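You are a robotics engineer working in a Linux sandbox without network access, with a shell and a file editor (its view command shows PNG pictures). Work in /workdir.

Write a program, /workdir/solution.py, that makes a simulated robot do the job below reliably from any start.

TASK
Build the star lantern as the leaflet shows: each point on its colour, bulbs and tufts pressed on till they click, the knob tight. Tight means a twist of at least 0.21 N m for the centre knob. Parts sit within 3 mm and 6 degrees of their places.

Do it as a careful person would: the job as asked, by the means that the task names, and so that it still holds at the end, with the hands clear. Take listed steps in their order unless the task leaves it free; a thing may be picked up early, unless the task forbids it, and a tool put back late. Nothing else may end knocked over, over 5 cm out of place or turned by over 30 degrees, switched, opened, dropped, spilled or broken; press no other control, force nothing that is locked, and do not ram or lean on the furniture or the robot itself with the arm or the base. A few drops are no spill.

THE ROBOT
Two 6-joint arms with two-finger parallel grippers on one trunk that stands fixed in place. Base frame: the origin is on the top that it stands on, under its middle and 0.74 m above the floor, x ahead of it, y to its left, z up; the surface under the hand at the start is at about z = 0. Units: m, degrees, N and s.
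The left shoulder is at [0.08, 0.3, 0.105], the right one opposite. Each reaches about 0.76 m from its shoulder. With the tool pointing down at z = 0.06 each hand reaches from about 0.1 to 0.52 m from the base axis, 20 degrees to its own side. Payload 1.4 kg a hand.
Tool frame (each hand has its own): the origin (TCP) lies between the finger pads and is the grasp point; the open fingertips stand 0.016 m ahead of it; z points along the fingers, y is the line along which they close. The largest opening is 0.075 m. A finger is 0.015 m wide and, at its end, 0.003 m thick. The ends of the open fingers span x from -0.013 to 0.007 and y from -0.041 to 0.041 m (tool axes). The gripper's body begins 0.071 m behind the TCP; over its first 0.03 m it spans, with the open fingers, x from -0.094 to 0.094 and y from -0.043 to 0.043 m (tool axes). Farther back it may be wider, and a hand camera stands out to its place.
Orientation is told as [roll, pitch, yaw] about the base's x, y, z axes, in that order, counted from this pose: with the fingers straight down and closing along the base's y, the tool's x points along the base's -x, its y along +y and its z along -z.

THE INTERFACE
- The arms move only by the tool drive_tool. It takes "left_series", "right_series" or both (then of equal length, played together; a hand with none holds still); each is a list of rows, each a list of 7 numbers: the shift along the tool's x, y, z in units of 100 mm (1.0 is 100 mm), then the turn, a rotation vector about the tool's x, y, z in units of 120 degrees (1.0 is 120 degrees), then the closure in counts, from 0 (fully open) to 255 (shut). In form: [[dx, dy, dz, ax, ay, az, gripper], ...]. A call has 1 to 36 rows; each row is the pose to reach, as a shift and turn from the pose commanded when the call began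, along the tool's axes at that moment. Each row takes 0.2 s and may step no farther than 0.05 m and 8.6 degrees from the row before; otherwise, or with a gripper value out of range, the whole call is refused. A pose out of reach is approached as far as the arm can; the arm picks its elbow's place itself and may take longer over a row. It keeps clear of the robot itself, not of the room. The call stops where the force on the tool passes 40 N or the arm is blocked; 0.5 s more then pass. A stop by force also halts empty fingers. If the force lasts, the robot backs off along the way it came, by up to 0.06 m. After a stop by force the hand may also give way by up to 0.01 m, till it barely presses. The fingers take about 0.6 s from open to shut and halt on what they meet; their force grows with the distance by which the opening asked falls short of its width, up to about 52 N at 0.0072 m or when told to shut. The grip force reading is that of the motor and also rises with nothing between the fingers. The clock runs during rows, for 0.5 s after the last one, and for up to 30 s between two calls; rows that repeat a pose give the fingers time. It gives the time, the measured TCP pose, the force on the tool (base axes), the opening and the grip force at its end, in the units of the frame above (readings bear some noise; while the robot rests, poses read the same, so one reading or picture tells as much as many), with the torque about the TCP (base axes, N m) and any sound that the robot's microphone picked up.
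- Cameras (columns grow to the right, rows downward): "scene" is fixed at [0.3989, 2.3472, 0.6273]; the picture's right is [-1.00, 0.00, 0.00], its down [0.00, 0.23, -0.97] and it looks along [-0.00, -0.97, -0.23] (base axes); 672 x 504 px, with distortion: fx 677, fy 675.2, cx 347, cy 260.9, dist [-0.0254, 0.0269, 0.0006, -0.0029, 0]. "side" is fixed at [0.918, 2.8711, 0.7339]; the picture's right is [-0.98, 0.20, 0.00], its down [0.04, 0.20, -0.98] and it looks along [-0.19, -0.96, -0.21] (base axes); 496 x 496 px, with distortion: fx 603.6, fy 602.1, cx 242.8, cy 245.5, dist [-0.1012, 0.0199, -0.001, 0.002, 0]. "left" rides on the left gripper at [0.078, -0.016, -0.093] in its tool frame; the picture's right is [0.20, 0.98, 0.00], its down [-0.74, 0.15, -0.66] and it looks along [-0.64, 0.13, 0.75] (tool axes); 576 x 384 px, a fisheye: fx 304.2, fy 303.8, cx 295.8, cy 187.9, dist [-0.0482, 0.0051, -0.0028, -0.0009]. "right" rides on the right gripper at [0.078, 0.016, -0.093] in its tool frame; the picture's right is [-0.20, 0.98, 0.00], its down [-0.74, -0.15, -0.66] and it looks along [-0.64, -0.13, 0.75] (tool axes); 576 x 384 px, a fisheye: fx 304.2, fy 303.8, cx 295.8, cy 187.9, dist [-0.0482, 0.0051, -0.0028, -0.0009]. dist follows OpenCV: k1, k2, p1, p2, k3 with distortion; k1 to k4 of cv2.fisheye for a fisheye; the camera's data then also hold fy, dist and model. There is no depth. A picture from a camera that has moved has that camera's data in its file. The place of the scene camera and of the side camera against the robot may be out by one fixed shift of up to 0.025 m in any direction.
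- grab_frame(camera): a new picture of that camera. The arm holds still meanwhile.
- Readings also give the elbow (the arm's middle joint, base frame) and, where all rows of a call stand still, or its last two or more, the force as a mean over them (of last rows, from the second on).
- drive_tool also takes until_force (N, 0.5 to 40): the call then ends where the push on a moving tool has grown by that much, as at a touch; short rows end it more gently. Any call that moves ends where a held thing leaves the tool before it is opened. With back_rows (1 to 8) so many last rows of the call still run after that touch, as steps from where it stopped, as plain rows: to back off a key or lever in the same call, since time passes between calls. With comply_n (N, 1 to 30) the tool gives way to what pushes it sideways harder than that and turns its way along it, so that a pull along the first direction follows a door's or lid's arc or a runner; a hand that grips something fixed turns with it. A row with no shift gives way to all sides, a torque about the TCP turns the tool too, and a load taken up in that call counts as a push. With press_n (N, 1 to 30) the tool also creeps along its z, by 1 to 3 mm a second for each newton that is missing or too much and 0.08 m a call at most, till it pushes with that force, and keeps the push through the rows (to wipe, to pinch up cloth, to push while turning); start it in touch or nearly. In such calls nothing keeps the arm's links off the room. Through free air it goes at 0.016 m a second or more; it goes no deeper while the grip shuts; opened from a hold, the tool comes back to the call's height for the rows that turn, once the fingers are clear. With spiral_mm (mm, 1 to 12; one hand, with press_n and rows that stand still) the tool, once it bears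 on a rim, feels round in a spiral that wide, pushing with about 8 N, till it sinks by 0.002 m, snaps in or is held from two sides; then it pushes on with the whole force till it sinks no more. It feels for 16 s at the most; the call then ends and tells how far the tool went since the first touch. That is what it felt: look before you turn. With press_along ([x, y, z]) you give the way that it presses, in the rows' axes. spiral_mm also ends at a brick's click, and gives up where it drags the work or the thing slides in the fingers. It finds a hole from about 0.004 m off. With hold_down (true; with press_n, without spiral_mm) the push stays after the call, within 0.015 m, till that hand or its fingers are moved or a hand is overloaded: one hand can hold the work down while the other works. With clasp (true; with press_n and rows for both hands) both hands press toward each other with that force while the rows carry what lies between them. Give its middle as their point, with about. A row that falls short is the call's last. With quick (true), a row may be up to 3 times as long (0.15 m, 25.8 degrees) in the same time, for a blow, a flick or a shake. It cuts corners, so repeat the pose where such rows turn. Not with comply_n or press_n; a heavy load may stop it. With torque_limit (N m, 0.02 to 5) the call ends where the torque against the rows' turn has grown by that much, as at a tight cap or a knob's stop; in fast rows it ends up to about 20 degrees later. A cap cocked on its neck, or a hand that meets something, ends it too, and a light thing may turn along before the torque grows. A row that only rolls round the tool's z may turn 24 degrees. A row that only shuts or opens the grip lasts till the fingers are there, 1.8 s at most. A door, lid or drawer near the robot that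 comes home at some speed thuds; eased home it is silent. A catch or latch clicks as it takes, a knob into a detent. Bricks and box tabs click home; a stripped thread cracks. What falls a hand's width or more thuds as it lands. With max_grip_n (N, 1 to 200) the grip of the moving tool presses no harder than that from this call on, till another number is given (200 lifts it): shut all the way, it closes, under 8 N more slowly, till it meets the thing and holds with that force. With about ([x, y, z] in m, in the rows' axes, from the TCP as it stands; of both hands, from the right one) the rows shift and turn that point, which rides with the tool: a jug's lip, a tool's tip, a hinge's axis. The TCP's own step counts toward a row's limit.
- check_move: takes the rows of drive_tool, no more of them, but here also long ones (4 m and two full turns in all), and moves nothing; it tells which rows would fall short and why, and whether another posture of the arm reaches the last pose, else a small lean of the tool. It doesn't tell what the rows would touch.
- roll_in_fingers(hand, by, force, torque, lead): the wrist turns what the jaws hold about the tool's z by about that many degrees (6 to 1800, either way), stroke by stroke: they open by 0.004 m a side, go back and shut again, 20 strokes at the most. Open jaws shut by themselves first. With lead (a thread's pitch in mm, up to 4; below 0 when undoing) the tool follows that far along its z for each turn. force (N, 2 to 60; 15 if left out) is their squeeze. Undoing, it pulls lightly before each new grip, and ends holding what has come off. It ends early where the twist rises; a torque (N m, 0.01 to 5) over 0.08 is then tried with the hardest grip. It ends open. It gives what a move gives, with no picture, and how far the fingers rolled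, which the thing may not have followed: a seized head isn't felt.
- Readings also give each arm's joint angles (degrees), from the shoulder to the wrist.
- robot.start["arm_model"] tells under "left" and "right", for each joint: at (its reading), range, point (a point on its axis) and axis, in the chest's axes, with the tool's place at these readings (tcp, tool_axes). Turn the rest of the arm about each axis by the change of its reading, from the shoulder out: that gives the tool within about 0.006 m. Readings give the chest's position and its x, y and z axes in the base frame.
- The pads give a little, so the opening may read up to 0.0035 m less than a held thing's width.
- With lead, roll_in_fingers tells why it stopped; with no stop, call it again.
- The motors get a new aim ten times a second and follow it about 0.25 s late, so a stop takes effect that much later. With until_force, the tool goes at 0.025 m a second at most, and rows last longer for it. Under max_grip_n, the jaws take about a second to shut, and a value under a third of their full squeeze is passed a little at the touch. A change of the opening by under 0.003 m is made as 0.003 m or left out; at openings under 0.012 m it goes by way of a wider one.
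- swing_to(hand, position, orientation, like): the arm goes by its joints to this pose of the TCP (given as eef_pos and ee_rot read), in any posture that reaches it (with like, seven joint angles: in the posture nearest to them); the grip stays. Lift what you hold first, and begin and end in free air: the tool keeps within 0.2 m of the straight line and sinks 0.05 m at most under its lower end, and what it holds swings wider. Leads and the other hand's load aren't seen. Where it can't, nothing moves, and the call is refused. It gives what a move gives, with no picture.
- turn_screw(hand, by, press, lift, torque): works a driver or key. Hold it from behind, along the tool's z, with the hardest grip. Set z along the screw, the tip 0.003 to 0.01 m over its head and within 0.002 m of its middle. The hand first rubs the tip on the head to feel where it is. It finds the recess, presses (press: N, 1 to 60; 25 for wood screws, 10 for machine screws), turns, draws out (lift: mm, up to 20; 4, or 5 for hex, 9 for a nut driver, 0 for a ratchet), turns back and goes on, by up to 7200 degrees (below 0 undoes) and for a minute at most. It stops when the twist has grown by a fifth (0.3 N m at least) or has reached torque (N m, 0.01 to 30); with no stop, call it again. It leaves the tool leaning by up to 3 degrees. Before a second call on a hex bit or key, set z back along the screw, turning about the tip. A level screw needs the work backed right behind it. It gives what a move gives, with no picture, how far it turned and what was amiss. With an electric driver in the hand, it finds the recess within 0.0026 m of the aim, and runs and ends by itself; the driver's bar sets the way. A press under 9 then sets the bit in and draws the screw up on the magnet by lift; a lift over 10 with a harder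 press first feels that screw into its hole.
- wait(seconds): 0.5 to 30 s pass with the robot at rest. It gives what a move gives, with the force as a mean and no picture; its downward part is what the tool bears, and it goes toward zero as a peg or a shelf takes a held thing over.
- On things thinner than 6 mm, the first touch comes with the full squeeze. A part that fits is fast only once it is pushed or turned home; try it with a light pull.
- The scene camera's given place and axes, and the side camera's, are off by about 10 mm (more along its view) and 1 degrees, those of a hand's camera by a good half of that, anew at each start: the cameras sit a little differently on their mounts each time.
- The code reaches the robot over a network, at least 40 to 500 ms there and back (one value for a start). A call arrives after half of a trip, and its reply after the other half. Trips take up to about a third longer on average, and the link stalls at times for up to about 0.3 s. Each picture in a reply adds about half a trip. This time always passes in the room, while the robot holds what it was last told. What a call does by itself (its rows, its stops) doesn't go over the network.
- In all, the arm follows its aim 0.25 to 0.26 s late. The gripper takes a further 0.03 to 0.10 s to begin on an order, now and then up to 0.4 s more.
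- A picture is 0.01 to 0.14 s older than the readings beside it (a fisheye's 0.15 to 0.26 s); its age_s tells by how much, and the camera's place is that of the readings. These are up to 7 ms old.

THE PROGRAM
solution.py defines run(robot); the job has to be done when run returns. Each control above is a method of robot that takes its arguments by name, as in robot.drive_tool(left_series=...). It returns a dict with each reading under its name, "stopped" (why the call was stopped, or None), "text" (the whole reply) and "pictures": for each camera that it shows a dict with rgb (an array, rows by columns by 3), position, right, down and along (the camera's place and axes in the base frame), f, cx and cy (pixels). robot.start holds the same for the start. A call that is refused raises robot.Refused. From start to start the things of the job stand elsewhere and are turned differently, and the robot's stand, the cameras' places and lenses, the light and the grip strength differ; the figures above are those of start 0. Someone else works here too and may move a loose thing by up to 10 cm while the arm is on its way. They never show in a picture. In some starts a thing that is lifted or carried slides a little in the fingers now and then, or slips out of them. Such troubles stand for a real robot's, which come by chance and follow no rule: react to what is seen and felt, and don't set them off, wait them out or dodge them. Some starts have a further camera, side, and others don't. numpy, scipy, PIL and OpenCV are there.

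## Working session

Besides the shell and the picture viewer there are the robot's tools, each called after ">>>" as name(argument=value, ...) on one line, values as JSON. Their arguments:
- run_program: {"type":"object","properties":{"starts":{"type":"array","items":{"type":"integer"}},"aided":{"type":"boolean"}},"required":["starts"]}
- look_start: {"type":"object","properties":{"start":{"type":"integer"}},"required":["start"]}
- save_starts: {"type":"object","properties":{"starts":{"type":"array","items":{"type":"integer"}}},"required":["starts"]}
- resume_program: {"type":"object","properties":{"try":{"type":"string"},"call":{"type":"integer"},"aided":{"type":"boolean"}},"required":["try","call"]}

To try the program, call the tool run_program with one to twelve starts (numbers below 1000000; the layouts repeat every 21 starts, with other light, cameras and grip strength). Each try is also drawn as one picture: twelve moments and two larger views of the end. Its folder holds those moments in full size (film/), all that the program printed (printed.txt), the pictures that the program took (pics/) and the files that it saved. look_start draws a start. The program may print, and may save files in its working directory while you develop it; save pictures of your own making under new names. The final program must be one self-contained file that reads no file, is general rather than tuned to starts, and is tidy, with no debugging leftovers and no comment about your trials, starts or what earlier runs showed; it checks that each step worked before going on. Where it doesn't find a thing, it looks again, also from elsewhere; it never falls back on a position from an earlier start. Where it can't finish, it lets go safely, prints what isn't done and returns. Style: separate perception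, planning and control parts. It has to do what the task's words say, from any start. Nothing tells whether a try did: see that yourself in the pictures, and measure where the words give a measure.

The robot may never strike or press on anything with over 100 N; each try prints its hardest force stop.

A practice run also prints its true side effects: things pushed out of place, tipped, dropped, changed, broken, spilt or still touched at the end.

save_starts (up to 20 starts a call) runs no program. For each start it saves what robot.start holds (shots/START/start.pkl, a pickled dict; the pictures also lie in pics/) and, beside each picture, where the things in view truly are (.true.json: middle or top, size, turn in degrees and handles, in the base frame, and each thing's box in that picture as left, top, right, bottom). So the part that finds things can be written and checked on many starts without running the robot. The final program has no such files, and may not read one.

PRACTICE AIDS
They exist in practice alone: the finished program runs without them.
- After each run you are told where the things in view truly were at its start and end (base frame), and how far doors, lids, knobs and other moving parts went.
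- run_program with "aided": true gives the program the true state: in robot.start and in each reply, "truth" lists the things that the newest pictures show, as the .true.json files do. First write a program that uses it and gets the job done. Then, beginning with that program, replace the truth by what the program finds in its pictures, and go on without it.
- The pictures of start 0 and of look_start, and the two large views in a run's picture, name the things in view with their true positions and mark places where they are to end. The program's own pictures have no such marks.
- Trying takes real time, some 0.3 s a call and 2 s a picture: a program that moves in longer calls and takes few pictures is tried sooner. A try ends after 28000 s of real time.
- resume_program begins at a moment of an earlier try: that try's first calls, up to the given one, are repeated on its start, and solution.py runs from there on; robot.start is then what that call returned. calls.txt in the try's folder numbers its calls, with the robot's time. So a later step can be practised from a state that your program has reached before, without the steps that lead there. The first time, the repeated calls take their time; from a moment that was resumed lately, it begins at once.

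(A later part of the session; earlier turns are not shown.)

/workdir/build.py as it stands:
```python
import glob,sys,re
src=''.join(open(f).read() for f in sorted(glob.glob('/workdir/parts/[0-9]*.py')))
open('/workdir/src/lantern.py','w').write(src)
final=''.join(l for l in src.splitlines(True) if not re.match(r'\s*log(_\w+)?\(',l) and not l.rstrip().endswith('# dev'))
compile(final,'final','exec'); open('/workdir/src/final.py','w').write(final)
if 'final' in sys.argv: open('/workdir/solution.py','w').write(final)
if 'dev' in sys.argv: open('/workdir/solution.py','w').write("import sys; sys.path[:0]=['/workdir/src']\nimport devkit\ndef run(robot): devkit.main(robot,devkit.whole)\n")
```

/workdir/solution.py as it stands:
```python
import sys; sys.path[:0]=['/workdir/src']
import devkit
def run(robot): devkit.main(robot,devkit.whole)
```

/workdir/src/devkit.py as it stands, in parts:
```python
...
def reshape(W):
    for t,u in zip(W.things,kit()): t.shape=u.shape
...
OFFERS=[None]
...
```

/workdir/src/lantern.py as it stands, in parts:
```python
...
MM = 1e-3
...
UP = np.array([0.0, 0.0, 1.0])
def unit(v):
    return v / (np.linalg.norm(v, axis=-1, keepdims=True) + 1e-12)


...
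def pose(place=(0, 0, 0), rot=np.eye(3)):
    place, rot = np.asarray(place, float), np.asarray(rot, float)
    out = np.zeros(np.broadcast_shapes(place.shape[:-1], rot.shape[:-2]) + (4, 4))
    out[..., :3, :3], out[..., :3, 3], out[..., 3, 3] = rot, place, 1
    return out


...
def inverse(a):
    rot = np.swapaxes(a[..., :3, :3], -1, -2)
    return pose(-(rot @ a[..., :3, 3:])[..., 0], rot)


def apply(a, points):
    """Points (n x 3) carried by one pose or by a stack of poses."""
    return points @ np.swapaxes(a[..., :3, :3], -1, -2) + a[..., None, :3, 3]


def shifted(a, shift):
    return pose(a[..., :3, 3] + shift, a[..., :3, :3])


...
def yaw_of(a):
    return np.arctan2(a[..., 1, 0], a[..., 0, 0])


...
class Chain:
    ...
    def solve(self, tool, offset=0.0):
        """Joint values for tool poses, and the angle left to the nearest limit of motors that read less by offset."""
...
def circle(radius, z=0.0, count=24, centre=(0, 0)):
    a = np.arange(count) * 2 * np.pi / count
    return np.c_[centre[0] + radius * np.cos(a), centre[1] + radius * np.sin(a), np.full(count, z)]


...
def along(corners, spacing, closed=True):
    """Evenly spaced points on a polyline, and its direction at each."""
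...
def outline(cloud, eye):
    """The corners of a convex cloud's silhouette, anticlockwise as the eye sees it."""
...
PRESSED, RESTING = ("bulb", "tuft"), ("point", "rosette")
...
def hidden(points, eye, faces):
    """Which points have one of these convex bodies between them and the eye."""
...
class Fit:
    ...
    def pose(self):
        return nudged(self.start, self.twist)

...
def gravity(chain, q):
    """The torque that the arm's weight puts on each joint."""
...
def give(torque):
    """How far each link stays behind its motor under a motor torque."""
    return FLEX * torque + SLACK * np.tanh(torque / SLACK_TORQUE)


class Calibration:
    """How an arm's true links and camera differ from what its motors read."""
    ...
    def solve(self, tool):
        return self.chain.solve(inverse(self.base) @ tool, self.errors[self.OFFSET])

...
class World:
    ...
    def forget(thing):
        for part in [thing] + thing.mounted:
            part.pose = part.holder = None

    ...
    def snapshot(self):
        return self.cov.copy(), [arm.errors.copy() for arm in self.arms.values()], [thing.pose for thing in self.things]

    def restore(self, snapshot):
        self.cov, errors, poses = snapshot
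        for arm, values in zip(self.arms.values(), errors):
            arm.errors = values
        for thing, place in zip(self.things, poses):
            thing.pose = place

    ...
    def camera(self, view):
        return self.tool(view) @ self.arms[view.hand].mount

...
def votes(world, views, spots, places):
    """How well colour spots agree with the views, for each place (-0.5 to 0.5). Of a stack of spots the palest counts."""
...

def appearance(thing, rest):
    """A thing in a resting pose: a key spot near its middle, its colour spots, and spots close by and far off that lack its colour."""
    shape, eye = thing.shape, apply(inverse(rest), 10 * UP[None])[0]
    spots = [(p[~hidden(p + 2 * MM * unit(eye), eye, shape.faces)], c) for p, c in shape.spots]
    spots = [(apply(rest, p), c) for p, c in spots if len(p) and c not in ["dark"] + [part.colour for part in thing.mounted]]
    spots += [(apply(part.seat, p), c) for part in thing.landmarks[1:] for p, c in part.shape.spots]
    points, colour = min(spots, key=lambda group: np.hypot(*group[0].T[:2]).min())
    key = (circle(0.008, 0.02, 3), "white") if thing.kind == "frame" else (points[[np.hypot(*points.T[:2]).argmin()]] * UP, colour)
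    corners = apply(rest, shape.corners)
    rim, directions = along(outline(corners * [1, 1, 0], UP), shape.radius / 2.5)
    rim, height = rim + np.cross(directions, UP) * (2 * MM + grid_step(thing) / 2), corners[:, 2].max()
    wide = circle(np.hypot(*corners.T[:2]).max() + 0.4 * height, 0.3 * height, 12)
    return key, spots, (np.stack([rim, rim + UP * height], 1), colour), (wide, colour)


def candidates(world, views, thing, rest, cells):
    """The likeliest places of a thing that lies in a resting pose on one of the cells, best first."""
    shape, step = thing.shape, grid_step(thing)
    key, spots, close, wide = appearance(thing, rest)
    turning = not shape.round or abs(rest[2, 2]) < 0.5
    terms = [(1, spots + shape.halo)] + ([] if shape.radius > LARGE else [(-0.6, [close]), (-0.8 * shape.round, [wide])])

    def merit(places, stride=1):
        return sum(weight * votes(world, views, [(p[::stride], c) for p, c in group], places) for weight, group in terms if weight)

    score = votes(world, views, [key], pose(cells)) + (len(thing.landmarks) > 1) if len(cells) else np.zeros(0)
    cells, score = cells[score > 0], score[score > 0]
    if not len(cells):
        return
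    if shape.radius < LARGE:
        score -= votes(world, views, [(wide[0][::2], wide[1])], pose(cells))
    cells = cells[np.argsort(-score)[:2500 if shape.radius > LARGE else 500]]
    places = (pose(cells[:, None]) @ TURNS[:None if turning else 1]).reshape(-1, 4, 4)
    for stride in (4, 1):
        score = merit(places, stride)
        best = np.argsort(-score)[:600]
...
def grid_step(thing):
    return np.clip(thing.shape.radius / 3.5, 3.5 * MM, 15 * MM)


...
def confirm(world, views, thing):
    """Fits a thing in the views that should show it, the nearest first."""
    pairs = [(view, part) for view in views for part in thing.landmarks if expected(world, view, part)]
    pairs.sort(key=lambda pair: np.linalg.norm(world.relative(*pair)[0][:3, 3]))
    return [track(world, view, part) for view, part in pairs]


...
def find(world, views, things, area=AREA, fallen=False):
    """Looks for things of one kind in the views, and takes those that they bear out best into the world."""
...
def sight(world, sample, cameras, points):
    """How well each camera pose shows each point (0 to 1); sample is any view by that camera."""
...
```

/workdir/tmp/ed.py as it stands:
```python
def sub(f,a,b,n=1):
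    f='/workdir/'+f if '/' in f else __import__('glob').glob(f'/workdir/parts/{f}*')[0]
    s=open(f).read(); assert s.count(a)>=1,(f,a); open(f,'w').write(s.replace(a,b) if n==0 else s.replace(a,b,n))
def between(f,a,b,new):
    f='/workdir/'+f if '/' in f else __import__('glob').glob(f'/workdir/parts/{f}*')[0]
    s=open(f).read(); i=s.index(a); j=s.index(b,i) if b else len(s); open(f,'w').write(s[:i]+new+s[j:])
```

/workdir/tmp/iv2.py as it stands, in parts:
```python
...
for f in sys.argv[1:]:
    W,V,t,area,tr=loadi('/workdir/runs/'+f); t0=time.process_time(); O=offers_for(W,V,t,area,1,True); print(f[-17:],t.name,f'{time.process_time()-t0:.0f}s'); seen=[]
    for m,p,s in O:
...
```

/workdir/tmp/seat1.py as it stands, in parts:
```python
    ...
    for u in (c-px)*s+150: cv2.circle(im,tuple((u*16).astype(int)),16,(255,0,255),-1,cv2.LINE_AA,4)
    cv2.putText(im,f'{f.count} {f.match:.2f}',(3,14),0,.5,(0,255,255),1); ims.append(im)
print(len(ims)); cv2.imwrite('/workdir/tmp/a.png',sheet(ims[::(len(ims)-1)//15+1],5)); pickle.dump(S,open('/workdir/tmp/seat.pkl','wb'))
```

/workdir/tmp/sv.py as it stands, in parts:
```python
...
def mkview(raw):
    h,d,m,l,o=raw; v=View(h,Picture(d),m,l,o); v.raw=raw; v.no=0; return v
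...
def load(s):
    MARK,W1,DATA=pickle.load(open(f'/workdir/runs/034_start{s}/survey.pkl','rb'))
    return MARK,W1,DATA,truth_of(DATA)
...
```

```bash
cd /workdir && cat > tmp/pv.py <<'EOF'
from sv import *
import json
from PIL import Image
def pic_view(f,opening=.04):
    d=json.load(open(f[:-4]+'.json')); d['rgb']=np.array(Image.open(f).convert('RGB')); hand=f.split('_')[-1][:-4]
    cam=pose(d['position'],Rotation.from_matrix(np.array([d['right'],d['down'],d['along']]).T).as_matrix())
    ch=CHAINS[hand]; m=ch.solve(cam@inverse(Calibration(ch).nominal))[0]
    v=mkview((hand,d,m,give(-gravity(ch,m)),opening)); v.no=int(os.path.basename(f).split('_')[0]); return v
def pics(run,a,b):
    fs=[(int(os.path.basename(f).split('_')[0]),f) for f in glob.glob(f'/workdir/runs/{run}/pics/*.png')]
    return [f for n,f in sorted(fs) if a<=n<=b and f.endswith(('left.png','right.png'))]
def ck(run,n):
    B=pickle.load(open(f'/workdir/runs/{run}/ck{n}.pkl','rb'))[0]; reshape(B.world); return B
EOF
cat > tmp/f1.py <<'EOF'
from pv import *
for run,n,a,b,sh in (('039_start64',1002,1020,1130,(-.038,0,0)),('039_start69',869,886,1000,(-.026,.012,0))):
    B=ck(run,n); W=B.world; fr=B.frame; P=shifted(fr.pose,np.array(sh)); out=[]; t0=time.process_time()
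    for f in pics(run,a,b):
        v=pic_view(f); W.put(fr,P,NEW_SPREAD); q=sight(W,v,W.camera(v),apply(P,circle(.08,.04,8))).mean()
        if q<.15: continue
        s=W.snapshot(); W.forget(fr); ok=find(W,[v],[fr],P[:2,3,None]+[-.17,.17],False); o=devkit.OFFERS[0]
        out.append(f"{v.no}:q{q:.2f} "+(f"{np.linalg.norm((fr.pose-P)[:2,3])*1000:.0f}mm {yaw_of(inverse(P)@fr.pose)/DEG:.0f}d" if ok else 'no')+f" {max([x[0] for x in o]+[-9]):.2f}"); W.restore(s)
    print(run,sum('mm' in o for o in out),len(out),f'{time.process_time()-t0:.0f}s',' | '.join(out))
EOF
cd tmp && python f1.py
```

```text
039_start64 1 24 19s 1025:q0.65 no -9.00 | 1034:q0.76 no -9.00 | 1036:q0.44 no -1.00 | 1038:q0.28 no -0.39 | 1047:q0.40 no -1.00 | 1051:q0.21 no -0.48 | 1053:q0.21 no -0.47 | 1065:q0.38 no -0.56 | 1067:q0.62 153mm -133d 0.14 | 1069:q0.62 no -0.42 | 1071:q0.62 no -0.40 | 1073:q0.62 no -0.40 | 1080:q0.62 no -1.00 | 1082:q0.86 no -9.00 | 1084:q0.62 no -9.00 | 1086:q0.88 no -9.00 | 1088:q0.49 no -9.00 | 1090:q0.52 no -9.00 | 1092:q0.72 no -9.00 | 1094:q0.72 no -0.39 | 1096:q0.84 no -1.00 | 1098:q0.62 no -0.56 | 1102:q0.62 no -9.00 | 1106:q0.22 no -9.00
039_start69 0 24 17s 899:q0.24 no -0.58 | 901:q0.23 no -0.52 | 906:q0.23 no -0.56 | 922:q0.23 no -0.57 | 931:q0.23 no -0.50 | 933:q0.38 no -0.41 | 935:q0.62 no -0.44 | 937:q0.62 no -0.47 | 939:q0.62 no -0.48 | 941:q0.62 no -0.54 | 948:q0.87 no -9.00 | 950:q0.54 no -9.00 | 952:q0.75 no -0.45 | 954:q0.68 no -9.00 | 956:q0.95 no -9.00 | 959:q0.88 no -9.00 | 961:q0.72 no -9.00 | 963:q0.34 no -9.00 | 965:q0.62 no -9.00 | 967:q0.93 no -9.00 | 971:q0.26 no -9.00 | 975:q0.61 no -9.00 | 981:q0.49 no -9.00 | 994:q0.20 no -9.00
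```

```bash
cd /workdir/tmp && cat > sheet.py <<'EOF'
import sys,cv2,glob,numpy as np
run=sys.argv[1]; ns=sys.argv[2:]; ims=[]
for n in ns:
    f=[x for x in glob.glob(f'/workdir/runs/{run}/pics/*.png') if int(x.split('/')[-1].split('_')[0])==int(n)][0]
    im=cv2.imread(f); cv2.putText(im,n,(5,20),0,.7,(0,255,255),2); ims.append(cv2.resize(im,(432,288),interpolation=cv2.INTER_AREA))
while len(ims)%3: ims.append(ims[0]*0)
cv2.imwrite('a.png',np.vstack([np.hstack(ims[i:i+3]) for i in range(0,len(ims),3)]))
EOF
python sheet.py 039_start64 1025 1034 1036 1047 1065 1067 1069 1082 1086
```

```text
(no output)
```

View /workdir/tmp/a.png

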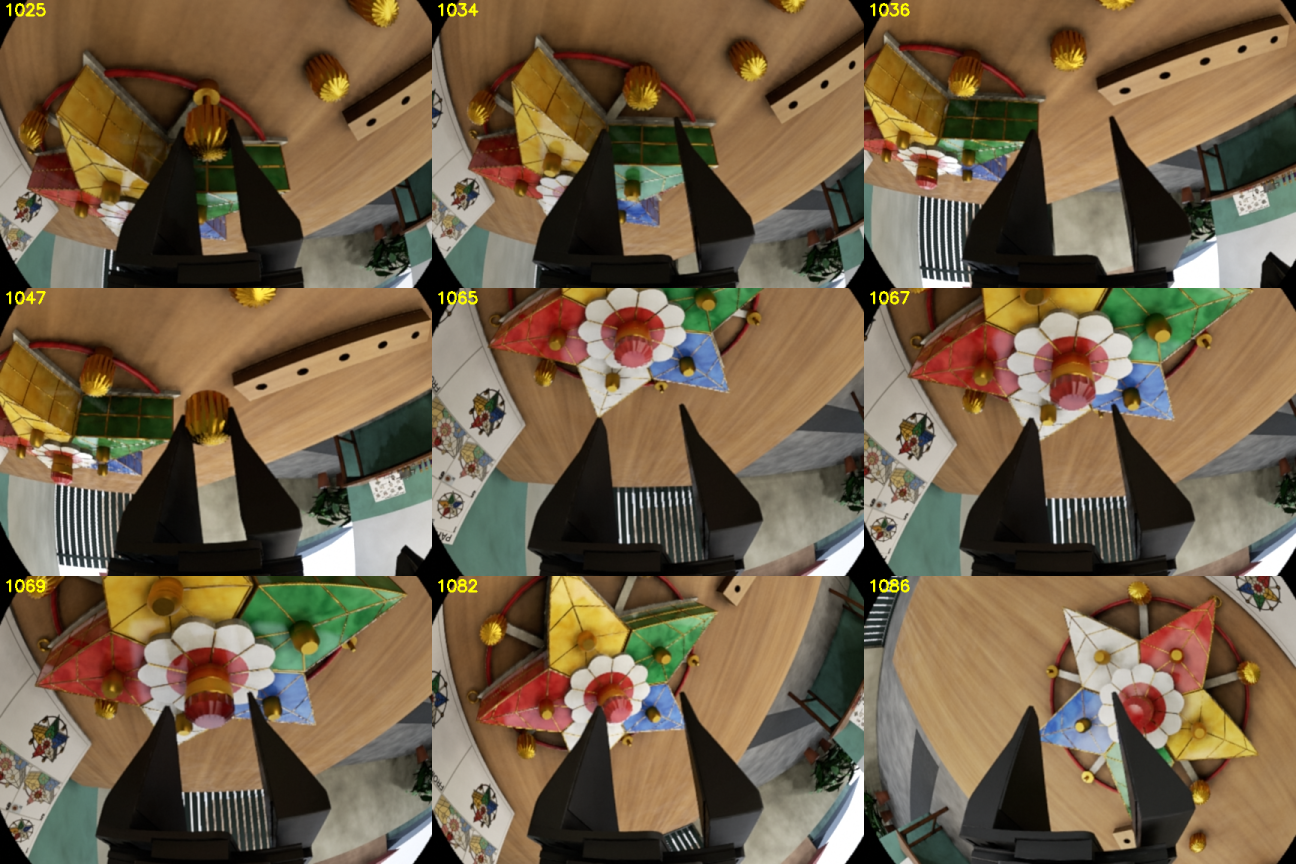

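```bash
cd /workdir/tmp && cat ed.py; python - <<'EOF'
from pv import *
for r in ('039_start64','039_start69'):
    n=[int(os.path.basename(f).split('_')[0]) for f in pics(r,0,9999)]; print(len(n),n[:8],n[-3:])
EOF
grep -n grab_frame ../runs/039_start64/calls.txt | sed -n '1,6p;$p'; grep -c grab_frame ../runs/039_start64/calls.txt;  awk '{print $4}' ../runs/039_start64/calls.txt | sort | uniq -c
```

```text
def sub(f,a,b,n=1):
    f='/workdir/'+f if '/' in f else __import__('glob').glob(f'/workdir/parts/{f}*')[0]
    s=open(f).read(); assert s.count(a)>=1,(f,a); open(f,'w').write(s.replace(a,b) if n==0 else s.replace(a,b,n))
def between(f,a,b,new):
    f='/workdir/'+f if '/' in f else __import__('glob').glob(f'/workdir/parts/{f}*')[0]
    s=open(f).read(); i=s.index(a); j=s.index(b,i) if b else len(s); open(f,'w').write(s[:i]+new+s[j:])
483 [0, 0, 1, 2, 7, 11, 13, 16] [1563, 1565, 1567]
348 [0, 0, 1, 2, 8, 10, 13, 16] [1201, 1215, 1225]
1:1 0.1 s grab_frame
2:2 0.4 s grab_frame
6:6 10.5 s grab_frame
8:8 16.3 s grab_frame
10:10 20.7 s grab_frame
12:12 28.6 s grab_frame
1496:1496 3000.2 s grab_frame
481
   1016 drive_tool
    481 grab_frame
      5 swing_to
```

```bash
cd /workdir/tmp && python - <<'EOF'
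from ed import *
between('45','def appearance','def candidates','''def top_spots(thing, rest):
    """The colour spots that show from above of a thing in a resting pose, with its landmarks on it."""
    eye = apply(inverse(rest), 10 * UP[None])[0]
    pieces = [(thing.shape, pose())] + [(part.shape, part.seat) for part in thing.mounted if part.kind in RESTING]
    spots = [(apply(seat, p), c) for shape, seat in pieces for p, c in shape.spots if c != "dark"]
    for shape, seat in pieces:
        back = inverse(seat)
        spots = [(p[~hidden(apply(back, p + 2 * MM * unit(eye)), apply(back, eye[None])[0], shape.faces)], c) for p, c in spots if len(p)]
    return [(apply(rest, p), c) for p, c in spots if len(p)]


def appearance(thing, rest):
    """A thing in a resting pose: a key spot near its middle, its colour spots, and spots close by and far off that lack its colour."""
    shape, spots = thing.shape, top_spots(thing, rest)
    points, colour = min(spots, key=lambda group: np.hypot(*group[0].T[:2]).min())
    key = (circle(0.008, 0.02, 3), "white") if thing.kind == "frame" else (points[[np.hypot(*points.T[:2]).argmin()]] * UP, colour)
    corners = apply(rest, shape.corners)
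    rim, directions = along(outline(corners * [1, 1, 0], UP), shape.radius / 2.5)
    rim, height = rim + np.cross(directions, UP) * (2 * MM + grid_step(thing) / 2), corners[:, 2].max()
    wide = circle(np.hypot(*corners.T[:2]).max() + 0.4 * height, 0.3 * height, 12)
    return key, spots, (np.stack([rim, rim + UP * height], 1), colour), (wide, colour)


''')
sub('45','''    score = votes(world, views, [key], pose(cells)) + (len(thing.landmarks) > 1) if len(cells) else np.zeros(0)
    cells, score = cells[score > 0], score[score > 0]
''','''    sign, key = (-1, (circle(0.03, 0.04, 5), "wood")) if len(thing.landmarks) > 1 else (1, key)
    score = sign * votes(world, views, [key], pose(cells)) if len(cells) else np.zeros(0)
    cells, score = cells[score > 0], score[score > 0]
''')
EOF
cd .. && python build.py dev && cd tmp && sed -i "s/1002,1020,1130/1002,1078,1200/; s/869,886,1000/869,945,1060/" f1.py && python f1.py
```

```text
039_start64 15 22 21s 1080:q0.62 no -9.00 | 1082:q0.86 3mm -2d 0.31 | 1084:q0.62 1mm -1d 0.30 | 1086:q0.88 1mm -1d 0.33 | 1088:q0.49 1mm -1d 0.30 | 1090:q0.52 1mm -1d 0.32 | 1092:q0.72 no -9.00 | 1094:q0.72 no -9.00 | 1096:q0.84 1mm -1d 0.32 | 1098:q0.62 4mm -1d 0.32 | 1102:q0.62 2mm -1d 0.33 | 1106:q0.22 no -9.00 | 1131:q0.55 3mm -1d 0.35 | 1135:q0.25 3mm -1d 0.31 | 1137:q0.46 2mm -1d 0.33 | 1153:q0.68 1mm -1d 0.35 | 1165:q0.75 2mm -1d 0.34 | 1167:q0.59 2mm -1d 0.31 | 1171:q0.62 no -9.00 | 1177:q0.82 no -9.00 | 1183:q0.75 4mm -1d 0.32 | 1191:q0.15 no -9.00
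039_start69 19 24 20s 948:q0.87 2mm -0d 0.38 | 950:q0.54 2mm 0d 0.38 | 952:q0.75 1mm -0d 0.34 | 954:q0.68 2mm -0d 0.37 | 956:q0.95 1mm -0d 0.37 | 959:q0.88 2mm -1d 0.34 | 961:q0.72 1mm 0d 0.38 | 963:q0.34 1mm -0d 0.31 | 965:q0.62 2mm -0d 0.31 | 967:q0.93 2mm 0d 0.36 | 971:q0.26 no -9.00 | 975:q0.61 2mm 0d 0.31 | 981:q0.49 no -9.00 | 994:q0.20 no -9.00 | 1002:q0.62 2mm -0d 0.35 | 1009:q0.23 1mm 0d 0.31 | 1019:q0.33 no -9.00 | 1021:q0.85 4mm -0d 0.33 | 1027:q0.55 2mm -0d 0.35 | 1046:q0.31 no -9.00 | 1050:q0.46 2mm -0d 0.34 | 1052:q0.19 2mm -0d 0.32 | 1054:q0.46 2mm -0d 0.35 | 1060:q0.82 2mm -0d 0.38
```

```bash
cd /workdir && cat parts/50_room.py; cat parts/57_reach.py
```

```text
# =============================================================================
# Planning: free room and routes
# =============================================================================

# Balls that fill one finger, row by row: z, first and last x, distance from the pad, radius (mm).
FINGER_ROWS = ((11.5, -6, 6, 1.5, 2.5), (6, -10, 5, 2, 3), (-1, -16, 4, 3, 3.5), (-9, -22, 3, 4, 4.5),
               (-19, -29, 1, 6, 6.5), (-31, -38, -1, 9, 9), (-45, -48, -4, 12, 11.5), (-63, -80, -5, 14, 14))
JOINT_EFFORT = np.array([2, 2, 1.5, 1, 0.7, 0.5])


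def hand_balls(side, opening, coarse=False):
    """Balls (x, y, z, radius) that fill the hand, in the tool's axes."""
    balls = [(x, s * (opening / MM / 2 + y), z, r) for z, back, front, y, r in FINGER_ROWS for s in (-1, 1)
             for x in np.linspace(back, front, int((front - back) / (1.6 * r)) + 2)]
    if coarse:
        balls = [(-10, 0, -20, 55), (-50, 0, -55, 60)]
    balls += [(x, y, -84, 24) for x in (-72, -44, -12) for y in (-24, 24)]
    balls += [(-44, 0, -125, 33), (-44, 0, -165, 35), (79, -16 * side, -94, 19), (50, -10 * side, -112, 18), (12, 0, -120, 20)]
    return np.array(balls) * MM


def load_balls(thing, held):
    """Small balls on the underside and the corners of a thing that has the pose held in the tool's axes."""
    points = apply(held, np.vstack([cover_of(thing.shape.corners), thing.shape.corners[::3]]))
    return np.c_[points, np.zeros(len(points))]


def arm_balls(chain, angles, carried):
    """Centres and radii of the balls that the tool carries, followed by those of the arm."""
    places, rots = chain.links(angles)
    motor = rots[3][..., 0] * 0.06
    arm = [places[3], places[3] + motor, places[3] - motor] + [places[1] + (places[2] - places[1]) * s for s in (1, 0.66, 0.33, 0)]
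    centres = np.concatenate([apply(pose(places[4], rots[5]), carried[:, :3]), np.stack(arm, -2)], -2)
    return centres, np.r_[carried[:, 3], 0.04, 0.035, 0.035, 0.045, 0.04, 0.04, 0.05]


def from_segment(points, a, b):
    a, b = np.asarray(a, float)[..., None, :], np.asarray(b, float)[..., None, :]
    share = np.clip(((points - a) * (b - a)).sum(-1) / ((b - a) ** 2).sum(-1), 0, 1)
    return np.linalg.norm(points - a - share[..., None] * (b - a), axis=-1)


class Room:
    """The room that one arm has among the things, the other arm and the robot's body.

    The arm keeps above floor, and near the trunk for as long as the wall is not found.
    """

    ENOUGH, NEAR = 0.035, np.array([0.39, 0.43])

    def __init__(self, world, hand, opening, other, load=None, ignore=None, floor=0.0):
        self.arm, self.other, self.floor = world.arms[hand], other, floor
        self.walled = any(thing.kind == "leaflet" and thing.pose is None for thing in world.things)
        self.carried = hand_balls(self.arm.chain.side, opening)
        self.laden, self.margin = load is not None, 0.022 if load is None else 0.017
        if self.laden:
            self.carried = np.vstack([self.carried, load])
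        self.obstacles = [(thing.shape, thing.pose) for thing in world.standing(but=ignore)]

    def body_gap(self, angles):
        """The distance from the robot's own body, by a rough model of it."""
        chain = self.arm.chain
        centres, radii = arm_balls(chain, angles, self.carried)
        places = chain.links(angles)[0]
        own = np.minimum(from_segment(centres, chain.base * [1, 1, 0], chain.base) - 0.045,
                         from_segment(centres, places[0], places[1]) - 0.042)
        own[..., -4:] = 1
        plates = np.linalg.norm((np.abs(centres * [1, chain.side, 1] - [0.06, 0.3, 0]) - [0.035, 0.1, 0.02]).clip(0), axis=-1)
        mast = np.minimum(from_segment(centres, (-0.007, 0, 0), (-0.007, 0, 0.055)) - 0.05,
                          from_segment(centres, (0, 0, 0.05), (-0.18, 0, 0.6)) - 0.028)
        return (np.minimum(np.minimum(own, plates), mast) - radii).min(-1)

    def gap(self, angles):
        """The distance from the table, the things and the other arm, up to ENOUGH."""
        centres, radii = arm_balls(self.arm.chain, angles, self.carried)
        points, radii = apply(self.arm.base, centres.reshape(-1, 3)), np.tile(radii, len(centres))
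        gaps = np.minimum(points[:, 2] - radii - self.floor, self.ENOUGH)
        if self.walled:
            gaps = np.minimum(gaps, (self.NEAR - np.abs(points[:, :2])).min(1) - radii)
        for shape, place in self.obstacles:
            near = np.flatnonzero(np.linalg.norm(points - place[:3, 3], axis=1) < shape.extent + radii + self.ENOUGH)
            local = apply(inverse(place), points[near])
            low = local[:, 2] < shape.height + radii[near] + self.ENOUGH
            near, local = near[low], local[low]
            for faces in shape.faces if len(near) else ():
                gaps[near] = np.minimum(gaps[near], (local @ faces[:, :3].T + faces[:, 3]).max(1) - radii[near])
        for centre, radius in zip(*self.other):
            gaps = np.minimum(gaps, np.linalg.norm(points - centre, axis=1) - radii - radius - 0.02)
        return gaps.reshape(len(centres), -1).min(1)

    def clearance(self, angles):
        return np.minimum(self.gap(angles), self.body_gap(angles))

    def any_nodes(self, start, goal, spread, rng):
        """Joint values scattered round the straight way."""
        chain = self.arm.chain
        nodes = start + (goal - start) * rng.uniform(-0.2, 1.2, (400, 1)).clip(0, 1)
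        nodes += rng.normal(0, spread, (400, 6)) * rng.uniform(0.3, 1, (400, 1)) * [0.6, 1, 1, 1, 1, 1]
        return np.clip(nodes, np.maximum(chain.low + 6 * DEG, [-9, -9, 28 * DEG, -9, -1.2, -9]),
                       np.minimum(chain.high - 6 * DEG, [9, 9, 9, 9, 1.2, 9]))

    def level_nodes(self, start, goal, rng):
        """Joint values round the straight way at which the tool leans as at the goal, and is not much higher."""
        chain = self.arm.chain
        ends, tools = chain.tool(np.array([start, goal])), chain.tool(self.any_nodes(start, goal, 0.4, rng).repeat(3, 0))
        tools[:, 2, 3] = rng.uniform(ends[:, 2, 3].min(), ends[:, 2, 3].max() + 0.06, len(tools))
        tools[:, :3, :3] = turn(2, bearing(tools[:, :3, 1]) - bearing(ends[1, :3, 1])) @ ends[1, :3, :3]
        nodes, margins = chain.solve(tools)
        return nodes[margins > 2 * DEG]

    def route(self, start, goal, rng):
        """Joint waypoints of a short free way from start to goal, or None. A load stays level if it can."""
        ends = np.array([start, goal])
        slack, ups = self.clearance(ends) - 0.002, self.arm.chain.tool(ends)[:, 2, :3]

        def free(a, b, lean):
            steps = np.linspace(a, b, int(np.abs(a - b).max() / (2 * DEG)) + 2)
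            if np.linalg.norm(self.arm.chain.tool(steps)[:, 2, :3] - ups[1], axis=1).max() > np.linalg.norm(ups[0] - ups[1]) + lean:
                return False
            relief = slack + 0.06 * np.abs(steps[:, None] - ends).max(2)
            return np.all(self.clearance(steps) > np.minimum(relief.min(1), self.margin))

        for spread, lean in [(None, 10 * DEG), (None, 20 * DEG)] * self.laden + [(0.25, np.inf), (0.5, np.inf), (0.8, np.inf)]:
            if free(start, goal, lean):
                return ends
            nodes = self.any_nodes(start, goal, spread, rng) if spread else self.level_nodes(start, goal, rng)
            nodes = np.vstack([ends, nodes[self.clearance(nodes) > self.margin + 0.005][:120]])
            way = shortest_way(nodes, partial(free, lean=lean))
            if way is not None:
                return way
        return None


def shortest_way(nodes, free):
    """The shortest chain of joint values from the first node to the second whose every step is free; or None."""
    lengths = np.linalg.norm((nodes[:, None] - nodes) * JOINT_EFFORT, axis=2) ** 1.1 + 0.1
    proven = set()
    for _ in range(120):
        before = dijkstra(lengths, indices=1, return_predecessors=True)[1]
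        way = [0]
        while way[-1] != 1 and before[way[-1]] >= 0:
            way.append(before[way[-1]])
        if way[-1] != 1:
            break
        for a, b in sorted(set(itertools.pairwise(way)) - proven):
            if not free(nodes[a], nodes[b]):
                lengths[a, b] = lengths[b, a] = 0
                break
            proven.add((a, b))
        else:
            return nodes[way]
    return None


# =============================================================================
# Planning: bringing far things within reach
# =============================================================================

FAIR_REACH, BEST_REACH, HANDY_POINT, FRAME_ROOM = (0.22, 0.42), (0.3, 0.38), 0.65, 0.18
SHUT_TIPS = np.array([(x, y, z) for x, z in FINGERTIPS[:, ::2] for y in (-2.5 * MM, 2.5 * MM)])


def reach_to(places):
    """The distance of places from the nearer arm."""
    return np.min([np.linalg.norm((places - chain.base)[..., :2], axis=-1) for chain in CHAINS.values()], axis=0)


def plan_frame_shift(world, frame, band):
    """A free shift over the table that brings the frame's distance from an arm toward a band; or None."""
    def misfit(places):
        return np.abs(reach_to(places) - np.clip(reach_to(places), *band))

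    centre, shifts = frame.pose[:3, 3] * [1, 1, 0], table_grid(0.01, [(-0.11, 0.115)] * 2)
    shifts = shifts[np.abs(np.linalg.norm(shifts, axis=1) - 0.065) < 0.05]
    others = [t for t in world.things if t.pose is not None and t is not frame and t not in frame.mounted]
    rims = np.vstack([apply(t.pose, footprint(body, 10 * MM)) for t in others for body in t.shape.bodies]) * [1, 1, 0]
    needed = np.minimum(np.linalg.norm(rims - centre, axis=1) - 0.003, FRAME_ROOM)
    free = np.all(from_segment(rims, centre, centre + shifts) > needed, axis=1)
    gains = misfit(centre) - misfit(centre + shifts)
    worth = np.where(free & (gains > 0.025), gains - 0.25 * np.linalg.norm(shifts, axis=1), 0)
    worth[np.linalg.norm(centre + shifts, axis=1) < min(np.linalg.norm(centre), 0.3)] = 0
    return shifts[worth.argmax()] if worth.max() > 0 else None


def plan_slide(rooms, kind, place, shift):
    """The hand and the grip with which a handle of a kind is slid from a place by shift; or None."""
    costs = np.array([np.max([grip_costs(room, kind, shifted(place, shift * share), 0.03) for share in (0, 0.5, 1)], axis=0)
                      for room in rooms.values()])
    hand, pitch, heading = np.unravel_index(costs.argmin(), costs.shape)
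    return (list(rooms)[hand], grip_pose(kind, HEADINGS[heading], PITCHES[pitch])) if np.isfinite(costs.min()) else None


def nearer_places(world, rooms, point):
    """Free shifts over the table after which a far point can be gripped, and what that costs; best first."""
    shifts = table_grid(0.015, [(-0.135, 0.14)] * 2)
    lengths, reach = np.linalg.norm(shifts, axis=1), reach_to(point.pose[:3, 3] + shifts)
    ways = apply(point.pose, footprint(point.shape.corners, 8 * MM)) + shifts[:, None, None] * np.linspace(0.25, 1, 7)[:, None, None]
    free = ~taken(world.standing(but=point), ways.reshape(-1, 3), 0.01).reshape(len(shifts), -1).any(1)
    shifts = shifts[free & (lengths < 0.14) & (reach < reach_to(point.pose[:3, 3]) - 0.015) & (reach > HANDY_POINT - 0.02)]
    costs = np.array([min(grip_costs(room, point.kind, shifted(point.pose, shift)).min() for room in rooms.values())
                      + 10 * np.linalg.norm(shift) for shift in shifts])
    return [(shifts[i], costs[i]) for i in np.argsort(costs) if np.isfinite(costs[i])]


def plan_draw(places, rooms, point):
    """The hand, the spot of its fingertips and its pose on a point's top, and the shift to one of the places; or None."""
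    lead, swing, pitch, roll = np.reshape(np.meshgrid(np.arange(14, 25, 5) * MM, np.arange(-15, 16, 5) * DEG,
                                                      np.arange(50, 73, 4) * DEG, np.arange(-105, 106, 15) * DEG), (4, -1))
    offers = []
    for hand, room in rooms.items():
        away = unit((point.pose[:3, 3] - room.arm.chain.base) * [1, 1, 0])
        rots = tool_turn(bearing(away) + swing, pitch, roll)
        tips = SHUT_TIPS[(rots @ SHUT_TIPS.T)[:, 2].argmin(1)]
        tools = pose(point.pose[:3, 3] + UP * POINT_TOP * MM - lead[:, None] * away - np.einsum("nij,nj->ni", rots, tips), rots)
        at_start = tool_costs(room, tools, 0.03) + 150 * lead
        able = np.argsort(at_start)[:150]
        for shift, cost in places[:12]:
            costs = at_start[able] + tool_costs(room, shifted(tools[able], shift / 2), 0.03) + tool_costs(room, shifted(tools[able], shift), 0.03)
            best = able[costs.argmin()]
            offers.append((cost + costs.min() / 3, hand, tips[best], inverse(point.pose) @ tools[best], shift))
    best = min(offers, key=lambda offer: offer[0], default=(np.inf,))
    return best[1:] if np.isfinite(best[0]) else None
```

```bash
cd /workdir && cat parts/55_grips.py
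```

```text
# =============================================================================
# Planning: grips
# =============================================================================

# How each kind is held: height of the fingertips on it, its width there (mm), and the squeeze (N).
GRIPS = {"bulb": (13.0, 18.0, 30), "point": (50.0, 15.7, 50), "rosette": (8.0, 27.7, 40),
         "knob": (3.5, 29.8, 50), "tuft": (6.0, 27.0, 30), "frame": (62.0, 7.5, 25)}
FINGERTIPS = np.array([FINGER["tip"], FINGER["tip_back"]]) * [MM, 0, MM]
PAD, HEEL = np.array([0, 0, 9 * MM]), np.array([[-92 * MM, 0, -53 * MM]])
PITCHES = np.arange(-150, 151, 5) * DEG


def grip_pose(kind, heading, pitch):
    """The tool's pose in the axes of a part that it holds."""
    rot = tool_turn(heading, pitch)
    place = -rot @ PAD
    place[..., 2] = GRIPS[kind][0] * MM - (rot @ FINGERTIPS.T)[..., 2, :].min(-1)
    return pose(place, rot)


def above_table(tool):
    """A tool pose, raised if its fingertips would touch the table."""
    return shifted(tool, UP * max(3 * MM - apply(tool, FINGERTIPS)[:, 2].min(), 0))


def squeezed(held):
    """A part's pose in the tool's axes once the pads have drawn its axis between them."""
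    axis = held[:3, 2]
    held = pose(PAD, Rotation.from_rotvec(np.cross(axis, unit(axis * [1, 0, 1]))).as_matrix()) @ pose(-PAD) @ held
    return shifted(held, [0, -held[1, 3], 0])


def tipped(thing):
    return lean_of(thing.pose) > 30 * DEG


def approach_opening(kind):
    return (GRIPS[kind][1] + 18) * MM


def rise_of(kind):
    """How far the hand comes straight down on a part."""
    return 0.06 if kind == "point" else 0.04


def pitch_of(tools):
    return np.arctan2(-tools[..., 2, 0], -tools[..., 2, 2])


def tool_costs(room, tools, rise):
    """How awkward it is for one arm to come down by rise on each tool pose; inf where it fails."""
    low, low_margin = room.arm.solve(shifted(tools, UP * 0.008))
    high, high_margin = room.arm.solve(shifted(tools, UP * rise))
    margin = np.minimum(low_margin, high_margin)
    costs = np.full(margin.shape, np.inf)
    ok = margin > 2.5 * DEG
    if ok.any():
        gap = np.minimum(room.gap(low[ok]), room.gap(high[ok]) - 0.004)
        body = np.minimum(room.body_gap(low[ok]), room.body_gap(high[ok]))
        cost = ((pitch_of(tools[ok]) - 10 * DEG) / (35 * DEG)) ** 2
        cost += (low[ok][:, 4] / (45 * DEG)) ** 2 + (low[ok][:, 5] / (130 * DEG)) ** 2
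        cost += 3 * np.exp(-margin[ok] / (4 * DEG)) + 12 * np.exp(-gap / 0.004) + 8 * np.exp(-body / 0.014)
        costs[ok] = np.where((gap > 0.003) & (body > 0), cost, np.inf)
    return costs


def hold_costs(room, tools, rise):
    """The same for a hand that grips: its fingers have to close level, and it must not lean onto the table."""
    ok = (np.abs(tools[..., 2, 1]) < 0.18) & (np.abs(pitch_of(tools) - 12 * DEG) < 56 * DEG)
    ok[ok] = apply(tools[ok], HEEL)[:, 0, 2] > 2 * MM
    costs = np.full(ok.shape, np.inf)
    costs[ok] = tool_costs(room, tools[ok], rise)
    return costs


def grip_costs(room, kind, places, rise=None):
    """The cost of each grip (pitch by heading) on a part at each place."""
    return hold_costs(room, places[..., None, None, :, :] @ grip_pose(kind, HEADINGS, PITCHES[:, None]), rise or rise_of(kind))


def too_slanted(kind, pitch):
    """Whether a kind has to be pressed on, and the wrist cannot do so at that pitch."""
    return (kind in PRESSED) & (np.abs(pitch - 12 * DEG) > 36 * DEG)


def with_first_turn(kind, costs):
    """Costs by heading at a seat; the knob also needs the headings of its first turn."""
    return np.max([np.roll(costs, k, -1) for k in range(4 if kind == "knob" else 1)], axis=0)


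def staging_spots(world, thing, rest):
    """Places between the things at which one of them can be set down in a rest, and the turns in which it fits at each."""
    others = np.array([t.home[:2] for t in world.things if t.home is not None])
    cells = table_grid(0.045, zip(others.min(0), others.max(0)))
    cells = cells[over_cloud(cells, others, 0.02)]
    places = pose(cells[:, None]) @ TURNS @ rest
    points = apply(pose(cells[:, None]) @ TURNS, cover_of(apply(rest, thing.shape.corners))).reshape(-1, 3)
    blocked = taken(world.standing(but=thing), points, 0.02) | (np.hypot(*points.T[:2]) < 0.08)
    blocked |= np.all(np.abs(np.abs(points[:, :2]) - [0.06, 0.3]) < [0.07, 0.125], axis=1)
    fits = ~blocked.reshape(len(cells), len(HEADINGS), -1).any(2)
    return places[fits.any(1)], fits[fits.any(1)]


def lying_rests(thing):
    """The rests of a thing on its side, first the one that is most like its present pose."""
    return sorted((rest for rest in thing.shape.rests if abs(rest[2, 2]) < 0.5), key=lambda rest: -rest[2, :3] @ thing.pose[2, :3])


@dataclass(eq=False)
class Transfer:
    """One carry of a part: the hand, its grip in the part's axes, and the staging place unless it goes to its seat."""

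    hand: str
    pitch: float
    grip: np.ndarray
    staging: np.ndarray | None
    cost: float


@dataclass
class Stroke:
    """How a hand turns the knob: from a heading, clockwise by sweep."""

    hand: str
    pitch: float
    heading: float
    sweep: float


def shunned(hand, failed):
    """Extra costs, by pitch, of grips like those of the plans that have failed."""
    return sum((1.5 * (np.abs(PITCHES - plan.pitch) < 8 * DEG) for plan in failed if plan and plan.hand == hand), 0 * PITCHES)


EXTRA_CARRY = 2.5


def stagings(world, rooms, thing, yaw):
    """Poses in which a thing can be set down to be gripped anew, and the costs of its grips there by hand."""
    places, costs = [], []
    for turns, fits in zip(*staging_spots(world, thing, flat_pose(0, 0, yaw))):
        first = np.array([grip_costs(room, thing.kind, turns[0]) for room in rooms.values()])
        places += list(turns[fits])
        costs += [np.roll(first, -k, -1) for k in np.flatnonzero(fits)]
    for rest in lying_rests(thing)[:int(tipped(thing))]:
        spots = list(zip(*staging_spots(world, thing, rest)))
        for turns, fits in spots[::len(spots) // 25 + 1]:
            places += list(turns[fits])
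            costs += list(np.stack([grip_costs(room, thing.kind, turns[fits]) for room in rooms.values()], 1))
    return np.array(places), np.array(costs, np.float32)


def plan_transfer(world, rooms, thing, goal, failed=()):
    """The first carry of the easiest way to bring a thing to goal, over staging spots if need be; or None."""
    def costs_at(place):
        return np.array([grip_costs(room, thing.kind, place) for room in rooms.values()])

    def any_way(costs):
        return np.broadcast_to(costs.min(-1, keepdims=True), costs.shape) if thing.shape.round else costs

    source = costs_at(thing.pose) + np.array([shunned(hand, failed) for hand in rooms])[..., None]
    onward = at_goal = any_way(with_first_turn(thing.kind, costs_at(goal))) + 2 * EXTRA_CARRY * too_slanted(thing.kind, PITCHES)[:, None]
    if (source + onward).min() > EXTRA_CARRY + 1:
        places, staged = stagings(world, rooms, thing, yaw_of(goal))
        for _ in range(3 if len(places) else 0):
            extra = EXTRA_CARRY * (1 + 3 * (thing.kind == "bulb") * (places[:, 2, 2] > 0.5))
            via = any_way(staged) + (extra + (any_way(staged) + onward).min((1, 2, 3)))[:, None, None, None]
            onward = np.minimum(at_goal, via.min(0))
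    total = source + onward
    if not np.isfinite(total.min()):
        return None
    best = hand, pitch, heading = np.unravel_index(total.argmin(), total.shape)
    staging = places[via[:, hand, pitch, heading].argmin()] if onward[best] < at_goal[best] else None
    return Transfer(list(rooms)[hand], PITCHES[pitch], grip_pose(thing.kind, HEADINGS[heading], PITCHES[pitch]), staging, total.min())


def easiest_turn(room, thing, place, at_seat):
    """The pose at a place that is the easiest for the hand that holds a thing; None if it cannot get there."""
    places = place @ (TURNS if thing.shape.round else TURNS[:1])
    costs = hold_costs(room, places @ inverse(thing.pose), rise_of(thing.kind))
    costs = with_first_turn(thing.kind, costs) if at_seat else costs
    return places[costs.argmin()] if np.isfinite(costs.min()) else None


def easiest_spot(world, room, thing):
    """The free pose on the table that is the easiest for the hand that holds a thing, upright if it can be; or None."""
    for rest in [pose()] + lying_rests(thing):
        places, fits = staging_spots(world, thing, rest)
        places = (places[fits][:, None] @ TURNS[::12 if thing.shape.round else 24]).reshape(-1, 4, 4)
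        costs = hold_costs(room, places @ inverse(thing.pose), rise_of(thing.kind))
        if np.isfinite(costs).any():
            return places[costs.argmin()]
    return None


def plan_stroke(rooms, knob, failed=()):
    """The best stroke for turning the knob; or None."""
    offers = []
    for hand, room in rooms.items():
        costs = grip_costs(room, knob.kind, pose(knob.pose[:3, 3]), rise=0.015)
        for pitch, row, extra in zip(PITCHES, costs, shunned(hand, failed)):
            for first, heading in enumerate(HEADINGS):
                run = list(itertools.takewhile(lambda cost: cost < 6.5, np.roll(row[::-1], first + 1)[:14]))
                if len(run) > 2:
                    offers.append((len(run) - 1.5 * (np.mean(run) + extra), Stroke(hand, pitch, heading, (len(run) - 1) * HEADINGS[1])))
    return max(offers, key=lambda offer: offer[0], default=(0, None))[1]
```

```bash
cd /workdir/tmp && python - <<'EOF'
from ed import *
sub('45','(circle(0.03, 0.04, 5), "wood")','(circle(0.06, 0.04, 8), "wood")')
EOF
cd .. && python build.py dev && cd tmp && python f1.py | cut -c1-900; python sheet.py 039_start64 1092 1094 1171 1177 1080 1106
```

```text
039_start64 16 22 21s 1080:q0.62 no -9.00 | 1082:q0.86 3mm -2d 0.31 | 1084:q0.62 1mm -1d 0.30 | 1086:q0.88 1mm -1d 0.33 | 1088:q0.49 1mm -1d 0.30 | 1090:q0.52 1mm -1d 0.32 | 1092:q0.72 no -9.00 | 1094:q0.72 no -9.00 | 1096:q0.84 1mm -1d 0.32 | 1098:q0.62 4mm -1d 0.32 | 1102:q0.62 2mm -1d 0.33 | 1106:q0.22 2mm -1d 0.29 | 1131:q0.55 3mm -1d 0.35 | 1135:q0.25 3mm -1d 0.31 | 1137:q0.46 2mm -1d 0.33 | 1153:q0.68 1mm -1d 0.35 | 1165:q0.75 2mm -1d 0.34 | 1167:q0.59 2mm -1d 0.31 | 1171:q0.62 no -0.56 | 1177:q0.82 no -1.00 | 1183:q0.75 4mm -1d 0.32 | 1191:q0.15 no -9.00
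039_start69 19 24 20s 948:q0.87 2mm -0d 0.38 | 950:q0.54 2mm 0d 0.38 | 952:q0.75 1mm -0d 0.34 | 954:q0.68 2mm -0d 0.37 | 956:q0.95 1mm -0d 0.37 | 959:q0.88 2mm -1d 0.34 | 961:q0.72 1mm 0d 0.39 | 963:q0.34 1mm -0d 0.31 | 965:q0.62 2mm -0d 0.31 | 967:q0.93 2mm 0d 0.36 | 971:q0.26 no -9.00 | 975:q0.61 2mm 0d 0.31 | 981:q0.49 no -9.00 | 994:q0.20 no -9.00 | 1002:q0.62 2mm -0d 0.35 | 1009:q0.23 1mm 0d 0.31 | 1019:q0.33 no -9.00 | 1021:q0.85 4mm -0d 0.33 | 1027:q0.55 2mm -0d 0.35 | 1046:q0.31 no -9.00 | 1050:q0.46 2mm -0d 0.34 | 1052:q0.19 2mm -0d 0.32 | 1054:q0.46 2mm -0d 0.35 | 1060:q0.82 2mm -0d 0.38
```

View /workdir/tmp/a.png

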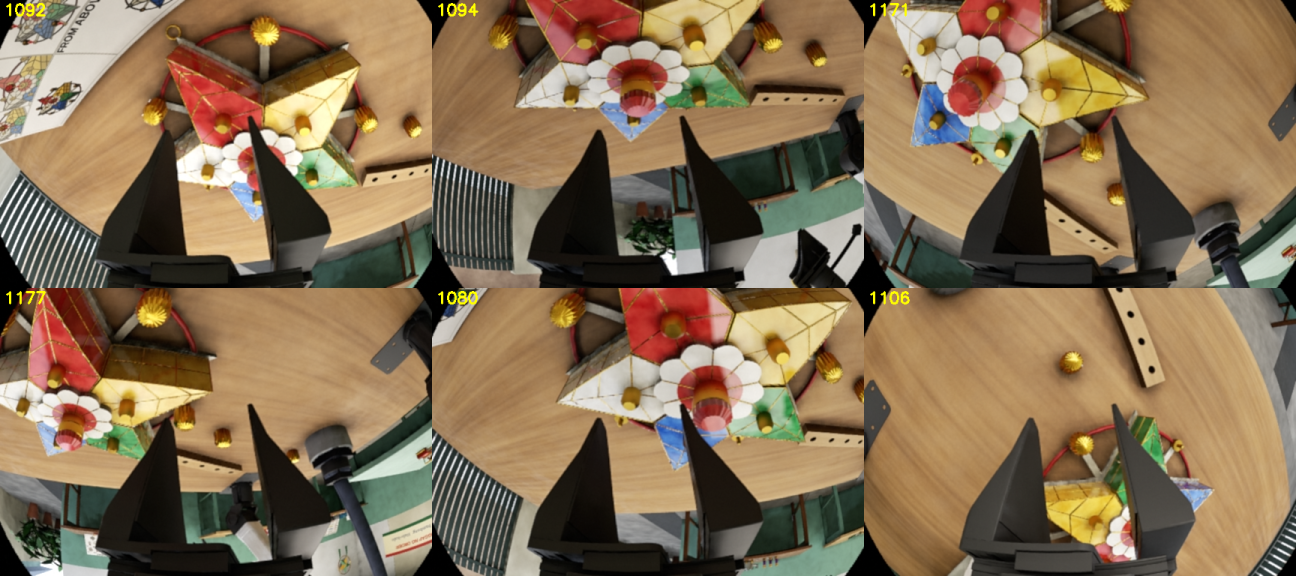

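```bash
cd /workdir/tmp && cat > f2.py <<'EOF'
from pv import *
B=ck('039_start64',1002); W=B.world; fr=B.frame; P=shifted(fr.pose,np.array([-.038,0,0]))
for n in (1092,1094,1171,1177,1080,1082):
    v=pic_view(pics('039_start64',n,n)[0]); W.put(fr,P,NEW_SPREAD); s=W.snapshot()
    key,spots,close,wide=appearance(fr,pose())
    print(n,v.hand,v.motors/DEG,np.array(v.raw[1]['position'])-W.camera(v)[:3,3],[f'{f.match:.2f}' for f in confirm(W,[v],fr)]); W.restore(s)
    print('    merit',votes(W,[v],spots+fr.shape.halo,P[None]),'key',votes(W,[v],[(circle(0.06, 0.04, 8), "wood")],P[None]),[(c,len(p),round(float(votes(W,[v],[(p,c)],P[None])[0]),2)) for p,c in spots if len(p)>6])
EOF
python f2.py
```

```text
1092 right [ 25.31  27.45  66.19  80.79   4.63 -39.55] [ 0.01  0.   -0.  ] ['0.85', '0.95', '0.64', '0.94', '0.88']
    merit [0.05] key [-0.33] [('yellow', 16, -0.19), ('yellow', 12, 0.14), ('red', 16, 0.32), ('red', 12, 0.19), ('white', 16, 0.32), ('white', 12, -0.04), ('blue', 16, 0.13), ('blue', 12, -0.19), ('green', 16, -0.14), ('green', 12, -0.3), ('white', 12, 0.2), ('red', 12, 0.19)]
1094 right [ 23.44  20.02  77.23  63.89 -21.83 -47.75] [0.02 0.01 0.  ] ['0.74', '0.77', '0.74', '0.92', '0.88', '0.90']
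    merit [0.11] key [-0.39] [('yellow', 16, 0.1), ('yellow', 12, 0.05), ('red', 16, 0.35), ('red', 12, 0.0), ('white', 16, 0.34), ('white', 12, -0.06), ('blue', 16, 0.22), ('blue', 12, -0.39), ('green', 16, 0.27), ('green', 12, -0.2), ('white', 12, 0.26), ('red', 12, 0.2)]
1171 right [ 42.04  17.45  84.66  76.79   3.21 -86.88] [ 0.01  0.01 -0.  ] ['0.70', '0.94', '0.79', '0.91', '0.83', '0.87']
    merit [0.1] key [-0.29] [('yellow', 16, 0.1), ('yellow', 12, -0.06), ('red', 16, 0.3), ('red', 12, -0.06), ('white', 16, 0.38), ('white', 12, -0.09), ('blue', 16, 0.34), ('blue', 12, 0.12), ('green', 16, -0.18), ('green', 12, -0.33), ('white', 12, 0.26), ('red', 12, 0.28)]
1177 right [ 21.51   9.2   93.22  83.21 -20.55 -98.91] [ 0.01  0.01 -0.  ] ['0.85', '0.90', '0.60', '0.97', '0.83', '0.86']
    merit [0.07] key [-0.33] [('yellow', 16, -0.04), ('yellow', 12, 0.18), ('red', 16, 0.35), ('red', 12, 0.35), ('white', 16, 0.27), ('white', 12, 0.03), ('blue', 16, -0.19), ('blue', 12, -0.32), ('green', 16, 0.23), ('green', 12, -0.3), ('white', 12, 0.24), ('red', 12, 0.13)]
1080 right [ 27.03  38.35  53.17  75.11  -4.56 -48.38] [ 0.01  0.01 -0.  ] ['0.80', '0.90', '0.80', '0.96', '0.91', '0.83']
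    merit [0.06] key [-0.35] [('yellow', 16, -0.14), ('yellow', 12, 0.01), ('red', 16, 0.28), ('red', 12, 0.06), ('white', 16, 0.39), ('white', 12, -0.11), ('blue', 16, 0.22), ('blue', 12, -0.18), ('green', 16, 0.1), ('green', 12, -0.23), ('white', 12, 0.17), ('red', 12, 0.18)]
1082 right [ 21.35  30.28  60.75  80.49 -26.58   2.68] [ 0.01 -0.   -0.  ] ['0.93', '0.88', '0.78', '0.74', '0.85']
    merit [0.15] key [-0.31] [('yellow', 16, 0.35), ('yellow', 12, 0.33), ('red', 16, 0.37), ('red', 12, 0.19), ('white', 16, 0.21), ('white', 12, -0.1), ('blue', 16, 0.21), ('blue', 12, -0.19), ('green', 16, 0.32), ('green', 12, -0.16), ('white', 12, 0.28), ('red', 12, 0.36)]
```

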